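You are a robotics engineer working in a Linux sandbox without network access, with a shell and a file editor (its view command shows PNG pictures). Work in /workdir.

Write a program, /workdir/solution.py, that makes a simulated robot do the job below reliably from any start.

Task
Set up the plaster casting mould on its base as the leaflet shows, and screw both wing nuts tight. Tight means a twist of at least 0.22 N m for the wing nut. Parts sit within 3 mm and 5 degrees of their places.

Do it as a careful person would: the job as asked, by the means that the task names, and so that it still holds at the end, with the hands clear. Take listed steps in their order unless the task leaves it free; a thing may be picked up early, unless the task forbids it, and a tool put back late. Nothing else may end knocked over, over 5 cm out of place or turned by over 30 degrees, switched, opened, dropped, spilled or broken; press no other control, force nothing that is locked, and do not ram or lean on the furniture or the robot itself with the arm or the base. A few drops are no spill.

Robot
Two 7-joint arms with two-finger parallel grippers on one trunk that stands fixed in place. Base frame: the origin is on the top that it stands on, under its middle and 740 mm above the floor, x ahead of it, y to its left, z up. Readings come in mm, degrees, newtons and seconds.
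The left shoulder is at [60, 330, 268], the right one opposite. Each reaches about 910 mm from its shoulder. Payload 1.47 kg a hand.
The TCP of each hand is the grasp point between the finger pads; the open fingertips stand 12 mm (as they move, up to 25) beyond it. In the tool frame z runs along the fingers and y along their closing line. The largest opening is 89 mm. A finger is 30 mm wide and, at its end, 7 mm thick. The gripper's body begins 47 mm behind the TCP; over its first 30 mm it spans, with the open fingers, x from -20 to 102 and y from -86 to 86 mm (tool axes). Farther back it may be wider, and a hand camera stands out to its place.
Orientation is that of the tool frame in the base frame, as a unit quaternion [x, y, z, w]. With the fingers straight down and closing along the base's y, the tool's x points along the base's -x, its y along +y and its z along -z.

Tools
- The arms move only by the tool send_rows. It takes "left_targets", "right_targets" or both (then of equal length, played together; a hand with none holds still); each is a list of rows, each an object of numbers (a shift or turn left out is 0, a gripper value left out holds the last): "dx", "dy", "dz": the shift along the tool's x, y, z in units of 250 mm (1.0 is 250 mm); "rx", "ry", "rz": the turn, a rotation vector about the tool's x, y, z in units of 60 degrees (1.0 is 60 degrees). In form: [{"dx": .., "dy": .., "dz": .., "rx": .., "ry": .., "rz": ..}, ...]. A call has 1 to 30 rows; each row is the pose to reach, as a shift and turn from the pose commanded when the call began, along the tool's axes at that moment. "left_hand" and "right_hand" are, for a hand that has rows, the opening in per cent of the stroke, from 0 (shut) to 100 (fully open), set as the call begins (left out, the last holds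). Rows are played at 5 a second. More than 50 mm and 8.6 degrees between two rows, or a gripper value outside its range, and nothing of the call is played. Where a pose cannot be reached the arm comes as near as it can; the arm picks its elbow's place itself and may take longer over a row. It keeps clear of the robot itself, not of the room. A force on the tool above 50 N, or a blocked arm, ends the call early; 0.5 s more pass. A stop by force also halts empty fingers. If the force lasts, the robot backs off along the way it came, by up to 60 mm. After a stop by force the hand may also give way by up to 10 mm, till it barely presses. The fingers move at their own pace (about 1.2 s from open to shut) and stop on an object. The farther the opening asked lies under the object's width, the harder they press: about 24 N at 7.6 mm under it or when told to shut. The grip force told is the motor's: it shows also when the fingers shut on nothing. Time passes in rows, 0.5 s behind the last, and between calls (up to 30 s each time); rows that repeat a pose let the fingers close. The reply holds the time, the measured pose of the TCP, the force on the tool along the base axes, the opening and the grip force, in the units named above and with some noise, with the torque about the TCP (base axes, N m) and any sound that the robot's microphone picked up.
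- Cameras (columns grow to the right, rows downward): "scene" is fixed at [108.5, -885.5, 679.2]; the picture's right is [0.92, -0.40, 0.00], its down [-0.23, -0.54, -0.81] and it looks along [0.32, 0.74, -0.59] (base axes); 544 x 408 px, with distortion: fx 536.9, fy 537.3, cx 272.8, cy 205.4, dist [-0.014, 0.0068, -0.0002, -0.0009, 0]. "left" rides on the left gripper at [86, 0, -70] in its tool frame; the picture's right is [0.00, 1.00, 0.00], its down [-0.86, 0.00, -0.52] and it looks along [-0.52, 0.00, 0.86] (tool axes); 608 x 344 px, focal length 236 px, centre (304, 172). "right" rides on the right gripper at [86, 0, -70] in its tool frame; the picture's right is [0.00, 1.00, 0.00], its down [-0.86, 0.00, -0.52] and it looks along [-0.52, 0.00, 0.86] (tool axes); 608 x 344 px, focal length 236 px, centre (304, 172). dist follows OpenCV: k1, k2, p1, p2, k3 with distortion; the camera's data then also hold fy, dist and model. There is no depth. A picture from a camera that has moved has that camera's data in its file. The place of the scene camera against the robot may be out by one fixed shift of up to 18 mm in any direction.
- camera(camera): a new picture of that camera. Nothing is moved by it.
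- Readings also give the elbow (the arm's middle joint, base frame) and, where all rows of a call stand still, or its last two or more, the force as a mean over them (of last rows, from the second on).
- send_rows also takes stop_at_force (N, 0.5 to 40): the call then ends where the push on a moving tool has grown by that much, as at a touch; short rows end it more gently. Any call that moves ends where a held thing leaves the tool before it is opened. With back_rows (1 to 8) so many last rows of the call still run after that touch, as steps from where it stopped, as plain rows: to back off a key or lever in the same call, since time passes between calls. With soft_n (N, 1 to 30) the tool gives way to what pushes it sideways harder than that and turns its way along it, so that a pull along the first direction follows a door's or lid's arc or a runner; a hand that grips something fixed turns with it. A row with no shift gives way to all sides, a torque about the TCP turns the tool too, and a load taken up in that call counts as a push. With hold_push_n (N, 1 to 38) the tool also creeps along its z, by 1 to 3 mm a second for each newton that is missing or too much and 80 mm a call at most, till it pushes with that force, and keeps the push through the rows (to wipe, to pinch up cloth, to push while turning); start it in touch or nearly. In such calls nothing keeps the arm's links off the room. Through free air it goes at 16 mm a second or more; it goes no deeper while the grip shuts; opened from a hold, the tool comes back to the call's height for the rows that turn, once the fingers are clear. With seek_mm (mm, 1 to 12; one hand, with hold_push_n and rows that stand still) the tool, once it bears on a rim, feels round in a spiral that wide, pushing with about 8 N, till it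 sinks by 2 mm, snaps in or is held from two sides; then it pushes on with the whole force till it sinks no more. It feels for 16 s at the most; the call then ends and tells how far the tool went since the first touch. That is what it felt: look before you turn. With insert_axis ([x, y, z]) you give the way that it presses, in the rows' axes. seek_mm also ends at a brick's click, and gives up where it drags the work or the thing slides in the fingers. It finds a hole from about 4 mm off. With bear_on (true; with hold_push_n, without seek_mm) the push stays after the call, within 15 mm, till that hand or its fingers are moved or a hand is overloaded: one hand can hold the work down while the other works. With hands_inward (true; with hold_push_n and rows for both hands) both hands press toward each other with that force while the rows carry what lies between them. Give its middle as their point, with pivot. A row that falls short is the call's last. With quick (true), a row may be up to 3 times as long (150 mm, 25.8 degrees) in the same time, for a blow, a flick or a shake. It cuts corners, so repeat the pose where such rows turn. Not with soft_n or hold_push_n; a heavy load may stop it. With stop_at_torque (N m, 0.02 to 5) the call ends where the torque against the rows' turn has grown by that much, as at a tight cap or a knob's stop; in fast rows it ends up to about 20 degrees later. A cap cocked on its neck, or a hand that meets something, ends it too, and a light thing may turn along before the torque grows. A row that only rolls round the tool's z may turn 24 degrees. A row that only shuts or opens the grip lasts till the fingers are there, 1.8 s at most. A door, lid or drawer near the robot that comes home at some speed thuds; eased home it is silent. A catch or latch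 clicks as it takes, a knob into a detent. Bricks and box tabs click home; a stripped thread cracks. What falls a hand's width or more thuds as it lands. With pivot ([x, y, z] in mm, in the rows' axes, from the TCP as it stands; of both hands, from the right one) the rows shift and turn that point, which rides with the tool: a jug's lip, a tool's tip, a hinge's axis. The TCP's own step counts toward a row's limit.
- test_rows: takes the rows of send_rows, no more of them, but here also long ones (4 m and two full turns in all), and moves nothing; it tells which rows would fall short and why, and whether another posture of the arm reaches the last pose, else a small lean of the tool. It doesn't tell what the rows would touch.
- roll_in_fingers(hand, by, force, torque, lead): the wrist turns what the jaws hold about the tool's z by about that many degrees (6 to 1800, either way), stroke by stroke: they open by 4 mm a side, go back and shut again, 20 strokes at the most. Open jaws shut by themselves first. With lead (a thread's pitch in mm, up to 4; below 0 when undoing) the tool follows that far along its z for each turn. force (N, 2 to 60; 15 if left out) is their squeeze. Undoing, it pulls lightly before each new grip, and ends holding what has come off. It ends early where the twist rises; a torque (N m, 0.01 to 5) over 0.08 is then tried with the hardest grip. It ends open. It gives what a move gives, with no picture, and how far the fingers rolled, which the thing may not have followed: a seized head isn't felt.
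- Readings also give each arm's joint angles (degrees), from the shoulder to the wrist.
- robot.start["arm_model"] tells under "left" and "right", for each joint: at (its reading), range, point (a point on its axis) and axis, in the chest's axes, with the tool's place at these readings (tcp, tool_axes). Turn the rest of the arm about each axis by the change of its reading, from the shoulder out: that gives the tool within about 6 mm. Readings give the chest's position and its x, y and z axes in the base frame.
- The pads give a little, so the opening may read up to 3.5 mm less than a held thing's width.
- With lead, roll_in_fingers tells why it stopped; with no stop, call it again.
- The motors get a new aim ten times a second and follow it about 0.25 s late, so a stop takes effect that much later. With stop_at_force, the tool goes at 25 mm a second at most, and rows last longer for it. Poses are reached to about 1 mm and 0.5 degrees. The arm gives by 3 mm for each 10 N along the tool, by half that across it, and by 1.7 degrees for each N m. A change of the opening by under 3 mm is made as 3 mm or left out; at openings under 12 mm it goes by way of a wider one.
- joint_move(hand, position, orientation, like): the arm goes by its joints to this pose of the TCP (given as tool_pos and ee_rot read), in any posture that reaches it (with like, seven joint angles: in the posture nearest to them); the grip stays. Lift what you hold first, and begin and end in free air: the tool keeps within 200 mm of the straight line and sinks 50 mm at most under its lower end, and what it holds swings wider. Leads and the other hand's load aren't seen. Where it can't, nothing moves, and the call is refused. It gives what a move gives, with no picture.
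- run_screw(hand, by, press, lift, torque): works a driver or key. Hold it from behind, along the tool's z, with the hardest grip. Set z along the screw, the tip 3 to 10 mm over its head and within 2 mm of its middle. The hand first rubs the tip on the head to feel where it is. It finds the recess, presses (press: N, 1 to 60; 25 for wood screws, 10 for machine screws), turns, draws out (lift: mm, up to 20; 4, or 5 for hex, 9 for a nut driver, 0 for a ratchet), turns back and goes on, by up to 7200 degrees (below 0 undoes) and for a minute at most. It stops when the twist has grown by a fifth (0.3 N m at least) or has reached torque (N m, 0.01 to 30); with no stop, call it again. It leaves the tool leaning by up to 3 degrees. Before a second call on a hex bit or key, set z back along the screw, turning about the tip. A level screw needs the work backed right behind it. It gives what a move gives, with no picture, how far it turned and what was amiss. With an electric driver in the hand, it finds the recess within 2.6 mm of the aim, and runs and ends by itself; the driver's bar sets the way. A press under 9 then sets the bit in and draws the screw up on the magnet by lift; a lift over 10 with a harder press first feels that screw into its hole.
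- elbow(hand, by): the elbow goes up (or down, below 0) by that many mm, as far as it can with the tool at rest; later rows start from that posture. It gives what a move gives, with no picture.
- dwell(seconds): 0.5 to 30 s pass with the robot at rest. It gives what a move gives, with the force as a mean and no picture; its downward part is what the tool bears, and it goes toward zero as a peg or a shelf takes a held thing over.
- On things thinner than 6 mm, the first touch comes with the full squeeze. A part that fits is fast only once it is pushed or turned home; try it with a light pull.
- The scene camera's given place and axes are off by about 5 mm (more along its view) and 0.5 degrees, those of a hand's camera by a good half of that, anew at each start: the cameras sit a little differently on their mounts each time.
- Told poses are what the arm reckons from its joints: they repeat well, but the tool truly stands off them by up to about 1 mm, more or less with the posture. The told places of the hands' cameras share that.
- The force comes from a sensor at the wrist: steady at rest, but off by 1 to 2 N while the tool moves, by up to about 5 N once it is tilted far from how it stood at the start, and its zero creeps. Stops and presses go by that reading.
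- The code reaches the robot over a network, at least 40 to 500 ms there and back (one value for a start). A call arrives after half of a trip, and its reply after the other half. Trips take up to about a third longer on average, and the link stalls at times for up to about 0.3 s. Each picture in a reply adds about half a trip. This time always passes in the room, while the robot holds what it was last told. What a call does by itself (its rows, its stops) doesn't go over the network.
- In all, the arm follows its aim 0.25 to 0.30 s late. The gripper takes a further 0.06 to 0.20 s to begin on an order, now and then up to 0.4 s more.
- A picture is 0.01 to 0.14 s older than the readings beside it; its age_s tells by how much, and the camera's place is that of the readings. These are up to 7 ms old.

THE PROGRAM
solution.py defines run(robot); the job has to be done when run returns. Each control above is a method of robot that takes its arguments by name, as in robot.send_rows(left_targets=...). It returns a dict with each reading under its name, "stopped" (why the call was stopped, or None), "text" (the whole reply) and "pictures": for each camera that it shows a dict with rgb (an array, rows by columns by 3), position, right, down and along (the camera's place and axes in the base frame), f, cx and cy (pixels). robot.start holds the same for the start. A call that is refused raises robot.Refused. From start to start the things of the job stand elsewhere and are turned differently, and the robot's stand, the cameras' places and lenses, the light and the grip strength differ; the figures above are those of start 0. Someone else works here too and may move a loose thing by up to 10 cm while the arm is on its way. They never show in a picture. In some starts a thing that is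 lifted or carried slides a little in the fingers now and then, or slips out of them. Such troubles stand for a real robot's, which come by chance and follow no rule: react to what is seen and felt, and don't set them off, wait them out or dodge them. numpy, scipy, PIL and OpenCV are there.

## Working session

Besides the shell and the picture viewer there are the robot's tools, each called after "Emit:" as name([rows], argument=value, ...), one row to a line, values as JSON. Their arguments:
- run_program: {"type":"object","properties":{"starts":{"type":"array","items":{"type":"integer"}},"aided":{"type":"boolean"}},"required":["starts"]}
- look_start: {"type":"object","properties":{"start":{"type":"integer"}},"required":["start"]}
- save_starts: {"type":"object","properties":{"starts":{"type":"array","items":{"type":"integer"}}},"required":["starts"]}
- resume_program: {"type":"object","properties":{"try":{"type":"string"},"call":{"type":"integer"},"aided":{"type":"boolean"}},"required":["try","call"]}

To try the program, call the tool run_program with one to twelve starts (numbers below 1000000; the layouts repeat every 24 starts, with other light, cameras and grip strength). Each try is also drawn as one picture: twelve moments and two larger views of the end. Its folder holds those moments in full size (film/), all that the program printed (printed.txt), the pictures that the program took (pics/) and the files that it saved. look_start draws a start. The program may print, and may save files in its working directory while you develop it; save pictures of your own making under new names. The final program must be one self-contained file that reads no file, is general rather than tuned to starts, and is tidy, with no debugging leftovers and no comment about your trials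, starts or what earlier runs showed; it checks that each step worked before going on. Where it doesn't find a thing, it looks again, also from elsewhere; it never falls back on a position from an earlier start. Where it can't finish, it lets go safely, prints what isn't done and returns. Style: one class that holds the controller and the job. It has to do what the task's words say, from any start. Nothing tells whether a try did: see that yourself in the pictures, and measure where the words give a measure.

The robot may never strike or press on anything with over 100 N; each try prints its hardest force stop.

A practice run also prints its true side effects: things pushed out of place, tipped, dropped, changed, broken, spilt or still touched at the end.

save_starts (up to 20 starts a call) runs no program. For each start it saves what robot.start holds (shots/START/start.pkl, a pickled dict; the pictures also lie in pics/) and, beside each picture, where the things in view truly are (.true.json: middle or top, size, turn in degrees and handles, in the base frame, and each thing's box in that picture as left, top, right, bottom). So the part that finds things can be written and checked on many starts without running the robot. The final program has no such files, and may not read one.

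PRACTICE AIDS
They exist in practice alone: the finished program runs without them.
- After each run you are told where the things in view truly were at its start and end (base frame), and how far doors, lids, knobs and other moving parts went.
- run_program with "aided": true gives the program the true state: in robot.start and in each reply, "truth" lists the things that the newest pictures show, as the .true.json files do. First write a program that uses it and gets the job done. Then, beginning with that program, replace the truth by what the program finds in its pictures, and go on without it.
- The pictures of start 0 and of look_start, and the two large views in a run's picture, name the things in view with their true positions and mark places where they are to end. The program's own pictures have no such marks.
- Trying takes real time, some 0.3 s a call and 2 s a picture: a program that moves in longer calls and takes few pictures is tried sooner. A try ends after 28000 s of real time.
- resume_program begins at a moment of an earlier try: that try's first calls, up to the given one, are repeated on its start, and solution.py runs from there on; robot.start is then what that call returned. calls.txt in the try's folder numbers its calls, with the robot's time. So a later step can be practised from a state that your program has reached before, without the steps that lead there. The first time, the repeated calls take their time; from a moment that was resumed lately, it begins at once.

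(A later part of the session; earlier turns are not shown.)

View /tmp/m542.png

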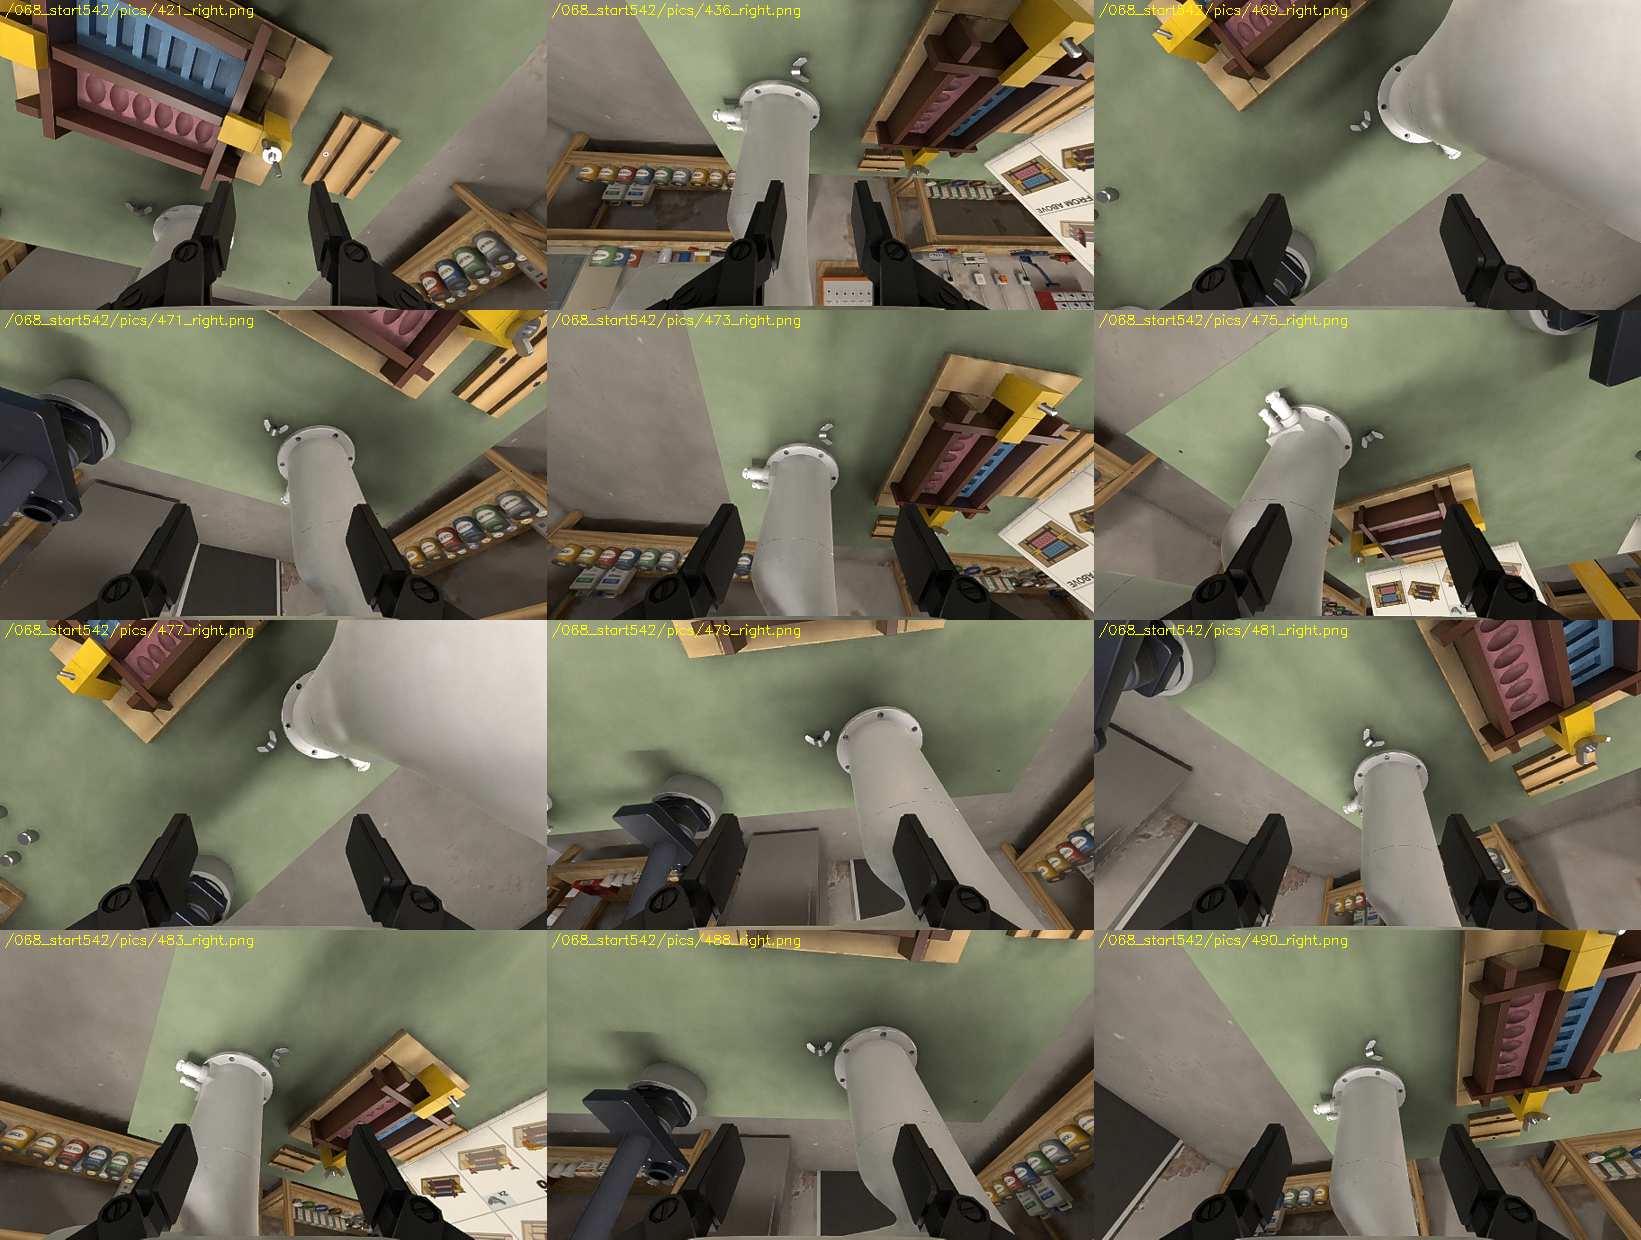

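View /workdir/runs/068_start542/film.png

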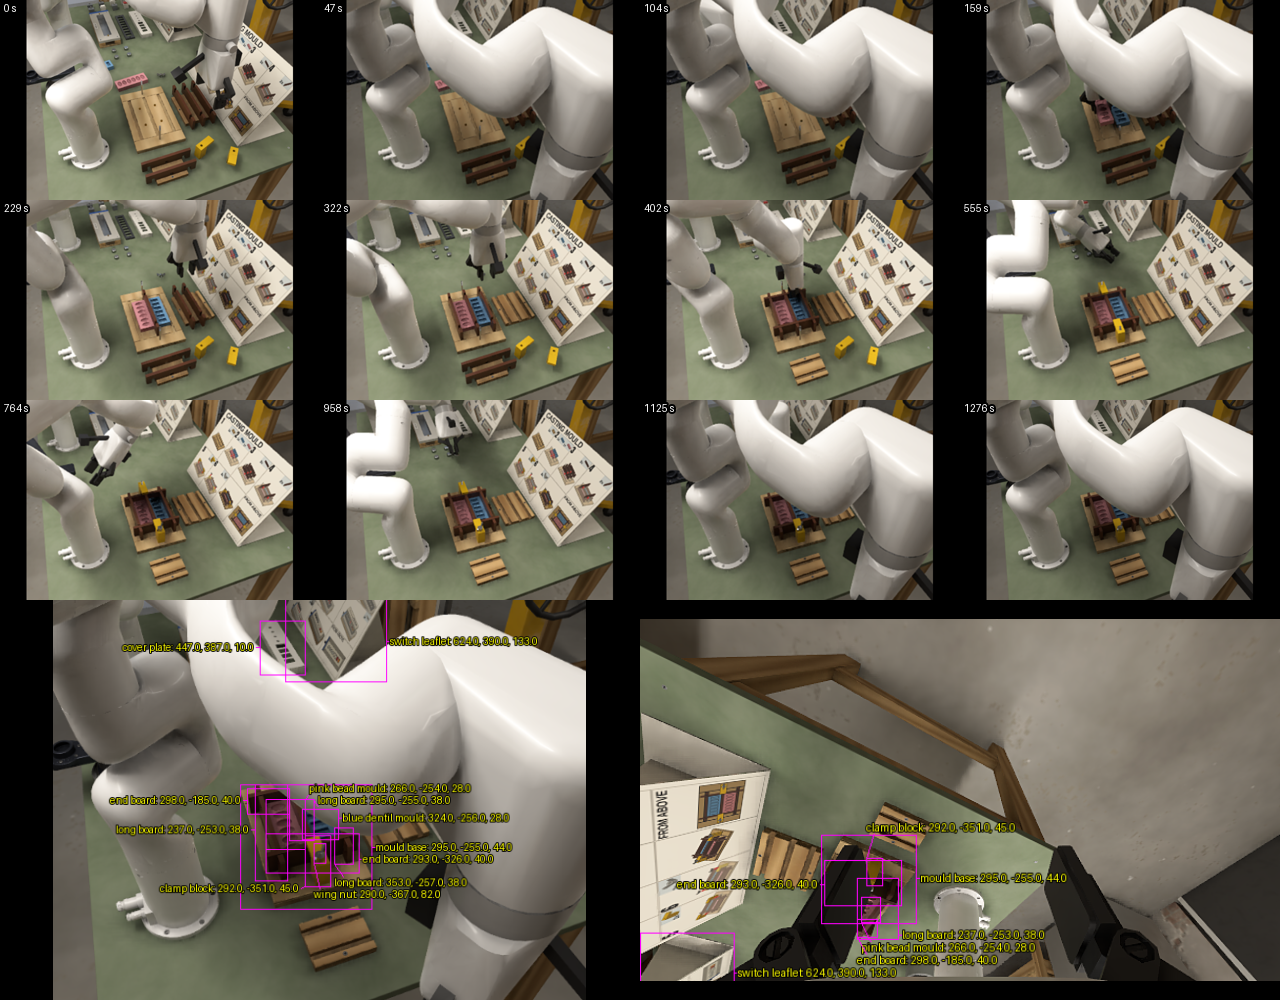

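Emit:
run_program(starts=[546,547,548,550,551,553,554,555,556,557,558,559], aided=false)

```text
start 546: the program ran to its end; ended at 1122 s after 549 calls; force stops 0; side effects: none; picture: runs/069_start546/film.png
truly, at the start (base frame, mm): mould base middle [208.0, -114.0, 44.0], turned 6.0 degrees; pink bead mould middle [158.0, 38.0, 10.0], turned -7.0 degrees; blue dentil mould middle [99.0, 151.0, 10.0], turned -89.0 degrees; long board middle [417.0, -115.0, 31.0], turned -90.0 degrees; long board middle [457.0, -115.0, 31.0], turned -90.0 degrees; long board middle [497.0, -115.0, 31.0], turned -90.0 degrees; end board middle [280.0, -304.0, 28.0], turned 0.0 degrees; clamp block middle [408.0, -291.0, 27.0], turned -83.0 degrees; end board middle [280.0, -346.0, 28.0], turned 0.0 degrees; clamp block middle [483.0, -278.0, 27.0], turned 63.0 degrees; wing nut middle [302.0, 209.0, 8.0], turned 40.0 degrees; wing nut middle [378.0, 229.0, 8.0], turned -77.0 degrees; mould leaflet middle [624.0, -115.0, 133.0], turned -90.0 degrees
truly, at the end (base frame, mm): mould base middle [208.0, -113.0, 44.0], turned 5.0 degrees; pink bead mould middle [205.0, -83.0, 28.0], turned 6.0 degrees; blue dentil mould middle [211.0, -141.0, 28.0], turned 5.0 degrees; long board middle [203.0, -55.0, 38.0], turned -175.0 degrees; long board middle [214.0, -170.0, 38.0], turned -175.0 degrees; long board middle [209.0, -112.0, 38.0], turned 5.0 degrees; end board middle [138.0, -118.0, 40.0], turned 95.0 degrees; clamp block middle [111.0, -121.0, 45.0], turned 6.0 degrees; end board middle [279.0, -106.0, 40.0], turned -85.0 degrees; clamp block middle [304.0, -104.0, 45.0], turned -174.0 degrees; wing nut middle [96.0, -123.0, 82.0], turned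 80.0 degrees; wing nut middle [319.0, -102.0, 82.0], turned 139.0 degrees; dimmer knob middle [320.0, 344.0, 7.0], turned -90.0 degrees; dimmer knob middle [260.0, 344.0, 7.0], turned -90.0 degrees; dimmer knob middle [320.0, 290.0, 7.0], turned -90.0 degrees; dimmer knob middle [260.0, 290.0, 7.0], turned -90.0 degrees
A wing nut is tight, at 0.38 N m.
Setback: the wing nut slipped out of the fingers
A wing nut is tight, at 0.36 N m.
The mould is set up and both wing nuts are tight.

start 547: the program ran to its end; ended at 1565 s after 735 calls; force stops 0; side effects: none; picture: runs/069_start547/film.png
truly, at the start (base frame, mm): mould base middle [247.0, -122.0, 44.0], turned -75.0 degrees; pink bead mould middle [293.0, 113.0, 10.0], turned -17.0 degrees; long board middle [417.0, -115.0, 31.0], turned -90.0 degrees; long board middle [457.0, -115.0, 31.0], turned -90.0 degrees; long board middle [497.0, -115.0, 31.0], turned -90.0 degrees; end board middle [280.0, -304.0, 28.0], turned 0.0 degrees; clamp block middle [295.0, -393.0, 27.0], turned -12.0 degrees; end board middle [280.0, -346.0, 28.0], turned 0.0 degrees; clamp block middle [411.0, -367.0, 27.0], turned -151.0 degrees; wing nut middle [418.0, 257.0, 8.0], turned 169.0 degrees; wing nut middle [484.0, 121.0, 8.0], turned 16.0 degrees; mould leaflet middle [624.0, -115.0, 133.0], turned -90.0 degrees
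truly, at the end (base frame, mm): mould base middle [247.0, -122.0, 44.0], turned -77.0 degrees; pink bead mould middle [219.0, -128.0, 28.0], turned -76.0 degrees; blue dentil mould middle [275.0, -115.0, 28.0], turned -76.0 degrees; long board middle [247.0, -122.0, 38.0], turned -76.0 degrees; long board middle [190.0, -136.0, 38.0], turned 104.0 degrees; long board middle [303.0, -109.0, 38.0], turned 104.0 degrees; end board middle [264.0, -191.0, 40.0], turned 13.0 degrees; clamp block middle [224.0, -28.0, 45.0], turned -76.0 degrees; end board middle [230.0, -54.0, 40.0], turned -166.0 degrees; clamp block middle [269.0, -216.0, 45.0], turned 103.0 degrees; wing nut middle [221.0, -13.0, 82.0], turned -59.0 degrees; wing nut middle [273.0, -231.0, 82.0], turned 60.0 degrees; dimmer knob middle [320.0, 344.0, 7.0], turned -90.0 degrees; dimmer knob middle [260.0, 344.0, 7.0], turned -90.0 degrees; dimmer knob middle [320.0, 290.0, 7.0], turned -90.0 degrees; dimmer knob middle [260.0, 290.0, 7.0], turned -90.0 degrees
Setback: the long board slipped out of the fingers
Setback: the grip on the long board failed
Setback: the grip on the long board failed
Setback: the grip on the long board failed
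Setback: the grip on the long board failed
Setback: the grip on the long board failed
Setback: no grip on the long board is within reach
Setback: the end board slipped out of the fingers
A wing nut is tight, at 0.37 N m.
A wing nut is tight, at 0.35 N m.
The mould is set up and both wing nuts are tight.

start 548: the program ran to its end; ended at 1265 s after 603 calls; force stops 0; side effects: none; picture: runs/069_start548/film.png
truly, at the start (base frame, mm): mould base middle [282.0, -174.0, 44.0], turned -79.0 degrees; pink bead mould middle [253.0, 180.0, 10.0], turned 2.0 degrees; blue dentil mould middle [283.0, 106.0, 10.0], turned -2.0 degrees; long board middle [417.0, -165.0, 31.0], turned -90.0 degrees; long board middle [457.0, -165.0, 31.0], turned -90.0 degrees; long board middle [497.0, -165.0, 31.0], turned -90.0 degrees; end board middle [280.0, -354.0, 28.0], turned 0.0 degrees; clamp block middle [220.0, -433.0, 27.0], turned -169.0 degrees; end board middle [280.0, -396.0, 28.0], turned 0.0 degrees; clamp block middle [451.0, -319.0, 27.0], turned -27.0 degrees; wing nut middle [419.0, 63.0, 8.0], turned 51.0 degrees; wing nut middle [120.0, -78.0, 8.0], turned 132.0 degrees; mould leaflet middle [624.0, -181.0, 133.0], turned -90.0 degrees; dimmer knob middle [320.0, 240.0, 7.0], turned -90.0 degrees
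truly, at the end (base frame, mm): mould base middle [282.0, -175.0, 44.0], turned -80.0 degrees; pink bead mould middle [253.0, -180.0, 28.0], turned 100.0 degrees; blue dentil mould middle [311.0, -170.0, 28.0], turned 100.0 degrees; long board middle [282.0, -175.0, 38.0], turned -80.0 degrees; long board middle [225.0, -186.0, 38.0], turned -80.0 degrees; long board middle [339.0, -165.0, 38.0], turned 100.0 degrees; end board middle [270.0, -105.0, 40.0], turned 10.0 degrees; clamp block middle [265.0, -80.0, 45.0], turned -78.0 degrees; end board middle [294.0, -244.0, 40.0], turned 10.0 degrees; clamp block middle [300.0, -270.0, 45.0], turned 100.0 degrees; wing nut middle [262.0, -65.0, 82.0], turned -140.0 degrees; wing nut middle [302.0, -285.0, 82.0], turned -118.0 degrees; dimmer knob middle [320.0, 294.0, 7.0], turned -90.0 degrees; cover plate middle [447.0, 487.0, 10.0], turned -90.0 degrees; dimmer knob middle [320.0, 240.0, 7.0], turned -90.0 degrees; dimmer knob middle [260.0, 240.0, 7.0], turned -90.0 degrees
Setback: the end board doesn't seem to sit in its place
A wing nut is tight, at 0.36 N m.
A wing nut is tight, at 0.30 N m.
The mould is set up and both wing nuts are tight.

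start 550: the program ran to its end; ended at 1074 s after 526 calls; force stops 0; side effects: none; picture: runs/069_start550/film.png
truly, at the start (base frame, mm): mould base middle [207.0, -118.0, 44.0], turned 82.0 degrees; pink bead mould middle [406.0, 243.0, 10.0], turned 63.0 degrees; blue dentil mould middle [119.0, 163.0, 10.0], turned 99.0 degrees; long board middle [417.0, -165.0, 31.0], turned -90.0 degrees; long board middle [457.0, -165.0, 31.0], turned -90.0 degrees; long board middle [497.0, -165.0, 31.0], turned -90.0 degrees; end board middle [280.0, -354.0, 28.0], turned 0.0 degrees; clamp block middle [437.0, -322.0, 27.0], turned -95.0 degrees; end board middle [280.0, -396.0, 28.0], turned 0.0 degrees; clamp block middle [393.0, -443.0, 27.0], turned -145.0 degrees; wing nut middle [399.0, 122.0, 8.0], turned 68.0 degrees; wing nut middle [378.0, 4.0, 8.0], turned -150.0 degrees; mould leaflet middle [615.0, -155.0, 133.0], turned -90.0 degrees; dimmer knob middle [320.0, 240.0, 7.0], turned -90.0 degrees; dimmer knob middle [260.0, 240.0, 7.0], turned -90.0 degrees
truly, at the end (base frame, mm): mould base middle [208.0, -119.0, 44.0], turned 82.0 degrees; pink bead mould middle [180.0, -116.0, 28.0], turned 82.0 degrees; blue dentil mould middle [237.0, -123.0, 28.0], turned -98.0 degrees; long board middle [209.0, -119.0, 38.0], turned -98.0 degrees; long board middle [151.0, -111.0, 38.0], turned 82.0 degrees; long board middle [266.0, -128.0, 38.0], turned -98.0 degrees; end board middle [220.0, -49.0, 40.0], turned -8.0 degrees; clamp block middle [195.0, -215.0, 45.0], turned 82.0 degrees; end board middle [199.0, -189.0, 40.0], turned -8.0 degrees; clamp block middle [223.0, -24.0, 45.0], turned -99.0 degrees; wing nut middle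 [192.0, -230.0, 82.0], turned -79.0 degrees; wing nut middle [224.0, -8.0, 82.0], turned -83.0 degrees; grid frame middle [363.0, 494.0, 4.0], turned -90.0 degrees; switch leaflet middle [624.0, 490.0, 133.0], turned -90.0 degrees; dimmer module middle [359.0, 702.0, 22.0], turned -90.0 degrees
A wing nut is tight, at 0.41 N m.
A wing nut is tight, at 0.41 N m.
The mould is set up and both wing nuts are tight.

start 551: the program ran to its end; ended at 1128 s after 553 calls; force stops 0; side effects: none; picture: runs/069_start551/film.png
truly, at the start (base frame, mm): mould base middle [246.0, -102.0, 44.0], turned 164.0 degrees; blue dentil mould middle [438.0, 236.0, 10.0], turned 176.0 degrees; long board middle [417.0, -115.0, 31.0], turned -90.0 degrees; long board middle [457.0, -115.0, 31.0], turned -90.0 degrees; long board middle [497.0, -115.0, 31.0], turned -90.0 degrees; end board middle [280.0, -304.0, 28.0], turned 0.0 degrees; clamp block middle [481.0, -283.0, 27.0], turned 94.0 degrees; end board middle [280.0, -346.0, 28.0], turned 0.0 degrees; clamp block middle [461.0, -368.0, 27.0], turned 106.0 degrees; wing nut middle [482.0, 109.0, 8.0], turned -86.0 degrees; wing nut middle [426.0, 76.0, 8.0], turned -12.0 degrees; mould leaflet middle [625.0, -108.0, 133.0], turned -90.0 degrees
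truly, at the end (base frame, mm): mould base middle [242.0, -103.0, 44.0], turned 164.0 degrees; pink bead mould middle [234.0, -131.0, 28.0], turned -15.0 degrees; blue dentil mould middle [250.0, -75.0, 28.0], turned 164.0 degrees; long board middle [258.0, -47.0, 38.0], turned -16.0 degrees; long board middle [226.0, -159.0, 38.0], turned 164.0 degrees; long board middle [242.0, -103.0, 38.0], turned -16.0 degrees; end board middle [310.0, -122.0, 40.0], turned 74.0 degrees; clamp block middle [335.0, -129.0, 45.0], turned 164.0 degrees; end board middle [174.0, -84.0, 40.0], turned 74.0 degrees; clamp block middle [149.0, -78.0, 45.0], turned -16.0 degrees; wing nut middle [350.0, -133.0, 82.0], turned 120.0 degrees; wing nut middle [134.0, -73.0, 82.0], turned 1.0 degrees; grid frame middle [363.0, 544.0, 4.0], turned -90.0 degrees; cover plate middle [447.0, 537.0, 10.0], turned -90.0 degrees; switch leaflet middle [624.0, 540.0, 133.0], turned -90.0 degrees
A wing nut is tight, at 0.29 N m.
A wing nut is tight, at 0.34 N m.
The mould is set up and both wing nuts are tight.

start 553: the program ran to its end; ended at 3041 s after 1059 calls; force stops 0; side effects: none; picture: runs/069_start553/film.png
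truly, at the start (base frame, mm): mould base middle [209.0, -118.0, 44.0], turned 14.0 degrees; pink bead mould middle [404.0, 217.0, 10.0], turned -93.0 degrees; long board middle [417.0, -115.0, 31.0], turned -90.0 degrees; long board middle [457.0, -115.0, 31.0], turned -90.0 degrees; long board middle [497.0, -115.0, 31.0], turned -90.0 degrees; end board middle [280.0, -304.0, 28.0], turned 0.0 degrees; clamp block middle [345.0, -404.0, 27.0], turned 148.0 degrees; end board middle [280.0, -346.0, 28.0], turned 0.0 degrees; clamp block middle [520.0, -378.0, 27.0], turned -121.0 degrees; wing nut middle [445.0, 72.0, 8.0], turned -58.0 degrees; wing nut middle [387.0, 34.0, 8.0], turned 163.0 degrees; mould leaflet middle [624.0, -115.0, 133.0], turned -90.0 degrees; dimmer knob middle [320.0, 290.0, 7.0], turned -90.0 degrees
truly, at the end (base frame, mm): mould base middle [218.0, -115.0, 44.0], turned 14.0 degrees; pink bead mould middle [211.0, -87.0, 28.0], turned 14.0 degrees; blue dentil mould middle [225.0, -143.0, 28.0], turned -167.0 degrees; long board middle [232.0, -172.0, 38.0], turned -167.0 degrees; long board middle [205.0, -59.0, 38.0], turned -166.0 degrees; long board middle [218.0, -115.0, 38.0], turned 13.0 degrees; end board middle [150.0, -131.0, 40.0], turned 103.0 degrees; clamp block middle [312.0, -94.0, 45.0], turned -166.0 degrees; end board middle [287.0, -98.0, 40.0], turned 103.0 degrees; clamp block middle [125.0, -137.0, 45.0], turned 14.0 degrees; wing nut middle [330.0, -132.0, 28.0], turned 143.0 degrees; wing nut middle [109.0, -142.0, 82.0], turned 150.0 degrees; dimmer knob middle [320.0, 344.0, 7.0], turned -90.0 degrees; dimmer knob middle [260.0, 344.0, 7.0], turned -90.0 degrees; dimmer knob middle [320.0, 290.0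, 7.0], turned -90.0 degrees; dimmer knob middle [260.0, 290.0, 7.0], turned -90.0 degrees
Setback: the wing nut slipped out of the fingers
A wing nut is tight, at 0.38 N m.
Setback: the wing nut slipped out of the fingers
Setback: the wing nut is not to be seen
Setback: the wing nut is not to be seen
Setback: the wing nut is not to be seen
Setback: the wing nut is not to be seen
Setback: the wing nut is not where it was
Setback: a part has been knocked out of its place
Setback: the wing nut is not where it was
Setback: the wing nut is not to be seen
Setback: the wing nut is not to be seen
Setback: the wing nut is not to be seen
Setback: the wing nut is not to be seen
Setback: the wing nut doesn't get tight
Setback: the grip on the wing nut failed
Setback: no grip on the wing nut is within reach
Setback: no grip on the wing nut is within reach
Setback: no grip on the wing nut is within reach
Setback: no grip on the wing nut is within reach
Setback: no grip on the wing nut is within reach
Setback: no grip on the wing nut is within reach
Setback: no grip on the wing nut is within reach
Setback: no grip on the wing nut is within reach
Setback: no grip on the wing nut is within reach
Setback: no grip on the wing nut is within reach
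Setback: no grip on the wing nut is within reach
Setback: no grip on the wing nut is within reach
Setback: no grip on the wing nut is within reach
Setback: no grip on the wing nut is within reach
Setback: no grip on the wing nut is within reach
Not set or not tight: wing nut

start 554: the program ran to its end; ended at 1370 s after 675 calls; force stops 0; side effects: none; picture: runs/069_start554/film.png
truly, at the start (base frame, mm): mould base middle [239.0, -112.0, 44.0], turned -88.0 degrees; pink bead mould middle [234.0, 81.0, 10.0], turned -7.0 degrees; blue dentil mould middle [376.0, 188.0, 10.0], turned -27.0 degrees; long board middle [417.0, -115.0, 31.0], turned -90.0 degrees; long board middle [457.0, -115.0, 31.0], turned -90.0 degrees; long board middle [497.0, -115.0, 31.0], turned -90.0 degrees; end board middle [280.0, -304.0, 28.0], turned 0.0 degrees; clamp block middle [407.0, -257.0, 27.0], turned 99.0 degrees; end board middle [280.0, -346.0, 28.0], turned 0.0 degrees; clamp block middle [409.0, -348.0, 27.0], turned -13.0 degrees; wing nut middle [397.0, 90.0, 8.0], turned -115.0 degrees; wing nut middle [480.0, 38.0, 8.0], turned -23.0 degrees; mould leaflet middle [626.0, -124.0, 133.0], turned -90.0 degrees; dimmer knob middle [320.0, 290.0, 7.0], turned -90.0 degrees
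truly, at the end (base frame, mm): mould base middle [243.0, -113.0, 44.0], turned -91.0 degrees; pink bead mould middle [215.0, -112.0, 28.0], turned 89.0 degrees; blue dentil mould middle [272.0, -113.0, 28.0], turned -91.0 degrees; long board middle [301.0, -113.0, 38.0], turned -91.0 degrees; long board middle [185.0, -111.0, 38.0], turned 89.0 degrees; long board middle [243.0, -112.0, 38.0], turned 89.0 degrees; end board middle [242.0, -182.0, 40.0], turned -1.0 degrees; clamp block middle [245.0, -16.0, 45.0], turned -91.0 degrees; end board middle [245.0, -41.0, 40.0], turned -1.0 degrees; clamp block middle [242.0, -208.0, 45.0], turned 88.0 degrees; wing nut middle [241.0, -225.0, 82.0], turned 83.0 degrees; wing nut middle [245.0, -1.0, 82.0], turned -138.0 degrees; dimmer knob middle [320.0, 344.0, 7.0], turned -90.0 degrees; dimmer knob middle [320.0, 290.0, 7.0], turned -90.0 degrees; grid frame middle [363.0, 544.0, 4.0], turned -90.0 degrees; cover plate middle [447.0, 537.0, 10.0], turned -90.0 degrees
A wing nut is tight, at 0.49 N m.
Setback: the wing nut slipped out of the fingers
Setback: the wing nut slipped out of the fingers
Setback: the wing nut slipped out of the fingers
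Setback: the wing nut slipped out of the fingers
A wing nut is tight, at 0.38 N m.
The mould is set up and both wing nuts are tight.

start 555: the program ran to its end; ended at 1110 s after 533 calls; force stops 0; side effects: none; picture: runs/069_start555/film.png
truly, at the start (base frame, mm): mould base middle [257.0, -120.0, 44.0], turned -175.0 degrees; blue dentil mould middle [191.0, 204.0, 10.0], turned 175.0 degrees; long board middle [417.0, -115.0, 31.0], turned -90.0 degrees; long board middle [457.0, -115.0, 31.0], turned -90.0 degrees; long board middle [497.0, -115.0, 31.0], turned -90.0 degrees; end board middle [280.0, -304.0, 28.0], turned 0.0 degrees; clamp block middle [222.0, -261.0, 27.0], turned -18.0 degrees; end board middle [280.0, -346.0, 28.0], turned 0.0 degrees; clamp block middle [399.0, -347.0, 27.0], turned 78.0 degrees; wing nut middle [428.0, 54.0, 8.0], turned -83.0 degrees; wing nut middle [430.0, 189.0, 8.0], turned 146.0 degrees; mould leaflet middle [624.0, -115.0, 133.0], turned -90.0 degrees
truly, at the end (base frame, mm): mould base middle [257.0, -121.0, 44.0], turned -176.0 degrees; pink bead mould middle [256.0, -93.0, 28.0], turned -176.0 degrees; blue dentil mould middle [260.0, -151.0, 28.0], turned -176.0 degrees; long board middle [262.0, -179.0, 38.0], turned 4.0 degrees; long board middle [254.0, -64.0, 38.0], turned 4.0 degrees; long board middle [258.0, -122.0, 38.0], turned 4.0 degrees; end board middle [188.0, -126.0, 40.0], turned 94.0 degrees; clamp block middle [354.0, -114.0, 45.0], turned -176.0 degrees; end board middle [328.0, -117.0, 40.0], turned -86.0 degrees; clamp block middle [162.0, -128.0, 45.0], turned 4.0 degrees; wing nut middle [145.0, -129.0, 82.0], turned 56.0 degrees; wing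 nut middle [369.0, -114.0, 82.0], turned 143.0 degrees; dimmer knob middle [320.0, 344.0, 7.0], turned -90.0 degrees; dimmer knob middle [260.0, 344.0, 7.0], turned -90.0 degrees; dimmer knob middle [320.0, 290.0, 7.0], turned -90.0 degrees; grid frame middle [363.0, 544.0, 4.0], turned -90.0 degrees
Setback: the long board doesn't seem to sit in its place
A wing nut is tight, at 0.32 N m.
A wing nut is tight, at 0.30 N m.
The mould is set up and both wing nuts are tight.

start 556: the program ran to its end; ended at 1085 s after 533 calls; force stops 0; side effects: none; picture: runs/069_start556/film.png
truly, at the start (base frame, mm): mould base middle [208.0, -146.0, 44.0], turned -14.0 degrees; pink bead mould middle [283.0, 46.0, 10.0], turned -23.0 degrees; blue dentil mould middle [168.0, 244.0, 10.0], turned -173.0 degrees; long board middle [417.0, -115.0, 31.0], turned -90.0 degrees; long board middle [457.0, -115.0, 31.0], turned -90.0 degrees; long board middle [497.0, -115.0, 31.0], turned -90.0 degrees; end board middle [280.0, -304.0, 28.0], turned 0.0 degrees; clamp block middle [424.0, -310.0, 27.0], turned -22.0 degrees; end board middle [280.0, -346.0, 28.0], turned 0.0 degrees; clamp block middle [484.0, -392.0, 27.0], turned 145.0 degrees; wing nut middle [473.0, 22.0, 8.0], turned -83.0 degrees; wing nut middle [425.0, 144.0, 8.0], turned -178.0 degrees; mould leaflet middle [624.0, -115.0, 133.0], turned -90.0 degrees
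truly, at the end (base frame, mm): mould base middle [208.0, -147.0, 44.0], turned -14.0 degrees; pink bead mould middle [201.0, -175.0, 28.0], turned 166.0 degrees; blue dentil mould middle [215.0, -119.0, 28.0], turned 166.0 degrees; long board middle [222.0, -90.0, 38.0], turned 166.0 degrees; long board middle [194.0, -203.0, 38.0], turned -14.0 degrees; long board middle [208.0, -146.0, 38.0], turned 166.0 degrees; end board middle [276.0, -164.0, 40.0], turned -104.0 degrees; clamp block middle [115.0, -123.0, 45.0], turned -14.0 degrees; end board middle [139.0, -129.0, 40.0], turned 76.0 degrees; clamp block middle [302.0, -170.0, 45.0], turned 166.0 degrees; wing nut middle [100.0, -119.0, 82.0], turned 122.0 degrees; wing nut middle [317.0, -174.0, 82.0], turned 64.0 degrees; dimmer knob middle [320.0, 344.0, 7.0], turned -90.0 degrees; dimmer knob middle [260.0, 344.0, 7.0], turned -90.0 degrees; dimmer knob middle [320.0, 290.0, 7.0], turned -90.0 degrees; dimmer knob middle [260.0, 290.0, 7.0], turned -90.0 degrees
A wing nut is tight, at 0.30 N m.
A wing nut is tight, at 0.39 N m.
The mould is set up and both wing nuts are tight.

start 557: the program ran to its end; ended at 1292 s after 635 calls; force stops 0; side effects: none; picture: runs/069_start557/film.png
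truly, at the start (base frame, mm): mould base middle [235.0, -200.0, 44.0], turned -88.0 degrees; pink bead mould middle [363.0, -12.0, 10.0], turned -6.0 degrees; blue dentil mould middle [129.0, 84.0, 10.0], turned 176.0 degrees; long board middle [417.0, -215.0, 31.0], turned -90.0 degrees; long board middle [457.0, -215.0, 31.0], turned -90.0 degrees; long board middle [497.0, -215.0, 31.0], turned -90.0 degrees; end board middle [280.0, -404.0, 28.0], turned 0.0 degrees; clamp block middle [390.0, -363.0, 27.0], turned 96.0 degrees; end board middle [280.0, -446.0, 28.0], turned 0.0 degrees; clamp block middle [461.0, -434.0, 27.0], turned 93.0 degrees; wing nut middle [489.0, -59.0, 8.0], turned 47.0 degrees; wing nut middle [372.0, -112.0, 8.0], turned -156.0 degrees; mould leaflet middle [627.0, -222.0, 133.0], turned -90.0 degrees
truly, at the end (base frame, mm): mould base middle [235.0, -201.0, 44.0], turned -89.0 degrees; pink bead mould middle [206.0, -202.0, 28.0], turned -88.0 degrees; blue dentil mould middle [264.0, -201.0, 28.0], turned 92.0 degrees; long board middle [235.0, -201.0, 38.0], turned -88.0 degrees; long board middle [293.0, -200.0, 38.0], turned 92.0 degrees; long board middle [177.0, -203.0, 38.0], turned -88.0 degrees; end board middle [237.0, -272.0, 40.0], turned 2.0 degrees; clamp block middle [232.0, -104.0, 45.0], turned -89.0 degrees; end board middle [232.0, -131.0, 40.0], turned 2.0 degrees; clamp block middle [237.0, -298.0, 45.0], turned 92.0 degrees; wing nut middle [232.0, -89.0, 82.0], turned -15.0 degrees; wing nut middle [237.0, -313.0, 82.0], turned -130.0 degrees; grid frame middle [363.0, 444.0, 4.0], turned -90.0 degrees; cover plate middle [447.0, 437.0, 10.0], turned -90.0 degrees; dimmer knob middle [320.0, 244.0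, 7.0], turned -90.0 degrees; dimmer knob middle [260.0, 244.0, 7.0], turned -90.0 degrees
A wing nut is tight, at 0.32 N m.
Setback: the grip on the wing nut failed
Setback: the wing nut is not where it was
A wing nut is tight, at 0.33 N m.
The mould is set up and both wing nuts are tight.

start 558: the program ran to its end; ended at 974 s after 518 calls; force stops 0; side effects: none; picture: runs/069_start558/film.png
truly, at the start (base frame, mm): mould base middle [224.0, -51.0, 44.0], turned -22.0 degrees; pink bead mould middle [307.0, 238.0, 10.0], turned -2.0 degrees; blue dentil mould middle [175.0, 136.0, 10.0], turned -13.0 degrees; long board middle [417.0, -115.0, 31.0], turned -90.0 degrees; long board middle [457.0, -115.0, 31.0], turned -90.0 degrees; long board middle [497.0, -115.0, 31.0], turned -90.0 degrees; end board middle [280.0, -304.0, 28.0], turned 0.0 degrees; clamp block middle [445.0, -315.0, 27.0], turned 48.0 degrees; end board middle [280.0, -346.0, 28.0], turned 0.0 degrees; clamp block middle [192.0, -254.0, 27.0], turned 23.0 degrees; wing nut middle [473.0, 96.0, 8.0], turned -147.0 degrees; wing nut middle [344.0, -223.0, 8.0], turned 169.0 degrees; mould leaflet middle [621.0, -95.0, 133.0], turned -90.0 degrees
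truly, at the end (base frame, mm): mould base middle [225.0, -50.0, 44.0], turned -22.0 degrees; pink bead mould middle [214.0, -77.0, 28.0], turned 158.0 degrees; blue dentil mould middle [236.0, -23.0, 28.0], turned -22.0 degrees; long board middle [203.0, -104.0, 38.0], turned 158.0 degrees; long board middle [246.0, 4.0, 38.0], turned 158.0 degrees; long board middle [225.0, -50.0, 38.0], turned -22.0 degrees; end board middle [290.0, -76.0, 40.0], turned 68.0 degrees; clamp block middle [315.0, -86.0, 45.0], turned 158.0 degrees; end board middle [159.0, -23.0, 40.0], turned 68.0 degrees; clamp block middle [136.0, -14.0, 45.0], turned -22.0 degrees; wing nut middle [121.0, -8.0, 82.0], turned 84.0 degrees; wing nut middle [329.0, -92.0, 82.0], turned 53.0 degrees; dimmer knob middle [320.0, 344.0, 7.0], turned -90.0 degrees; dimmer knob middle [320.0, 290.0, 7.0], turned -90.0 degrees; grid frame middle [363.0, 544.0, 4.0], turned -90.0 degrees; cover plate middle [447.0, 537.0, 10.0], turned -90.0 degrees
A wing nut is tight, at 0.33 N m.
A wing nut is tight, at 0.37 N m.
The mould is set up and both wing nuts are tight.

start 559: the program ran to its end; ended at 1171 s after 558 calls; force stops 0; side effects: none; picture: runs/069_start559/film.png
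truly, at the start (base frame, mm): mould base middle [237.0, -166.0, 44.0], turned -87.0 degrees; pink bead mould middle [228.0, 21.0, 10.0], turned -3.0 degrees; long board middle [417.0, -165.0, 31.0], turned -90.0 degrees; long board middle [457.0, -165.0, 31.0], turned -90.0 degrees; long board middle [497.0, -165.0, 31.0], turned -90.0 degrees; end board middle [280.0, -354.0, 28.0], turned 0.0 degrees; clamp block middle [423.0, -338.0, 27.0], turned 114.0 degrees; end board middle [280.0, -396.0, 28.0], turned 0.0 degrees; clamp block middle [478.0, -443.0, 27.0], turned 57.0 degrees; wing nut middle [370.0, -45.0, 8.0], turned -124.0 degrees; wing nut middle [383.0, 119.0, 8.0], turned 153.0 degrees; mould leaflet middle [618.0, -155.0, 133.0], turned -91.0 degrees; dimmer knob middle [320.0, 240.0, 7.0], turned -90.0 degrees
truly, at the end (base frame, mm): mould base middle [236.0, -169.0, 44.0], turned -88.0 degrees; pink bead mould middle [207.0, -171.0, 28.0], turned -88.0 degrees; blue dentil mould middle [265.0, -168.0, 28.0], turned 92.0 degrees; long board middle [237.0, -170.0, 38.0], turned 92.0 degrees; long board middle [179.0, -172.0, 38.0], turned 92.0 degrees; long board middle [295.0, -168.0, 38.0], turned -88.0 degrees; end board middle [233.0, -100.0, 40.0], turned 2.0 degrees; clamp block middle [232.0, -74.0, 45.0], turned -88.0 degrees; end board middle [240.0, -241.0, 40.0], turned 2.0 degrees; clamp block middle [240.0, -266.0, 45.0], turned 93.0 degrees; wing nut middle [241.0, -281.0, 82.0], turned -135.0 degrees; wing nut middle [232.0, -57.0, 82.0], turned 104.0 degrees; dimmer knob middle [320.0, 294.0, 7.0], turned -90.0 degrees; grid frame middle [363.0, 494.0, 4.0], turned -90.0 degrees; cover plate middle [447.0, 487.0, 10.0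], turned -90.0 degrees; dimmer knob middle [320.0, 240.0, 7.0], turned -90.0 degrees
Setback: the wing nut is not where it was
A wing nut is tight, at 0.36 N m.
A wing nut is tight, at 0.40 N m.
The mould is set up and both wing nuts are tight.
```

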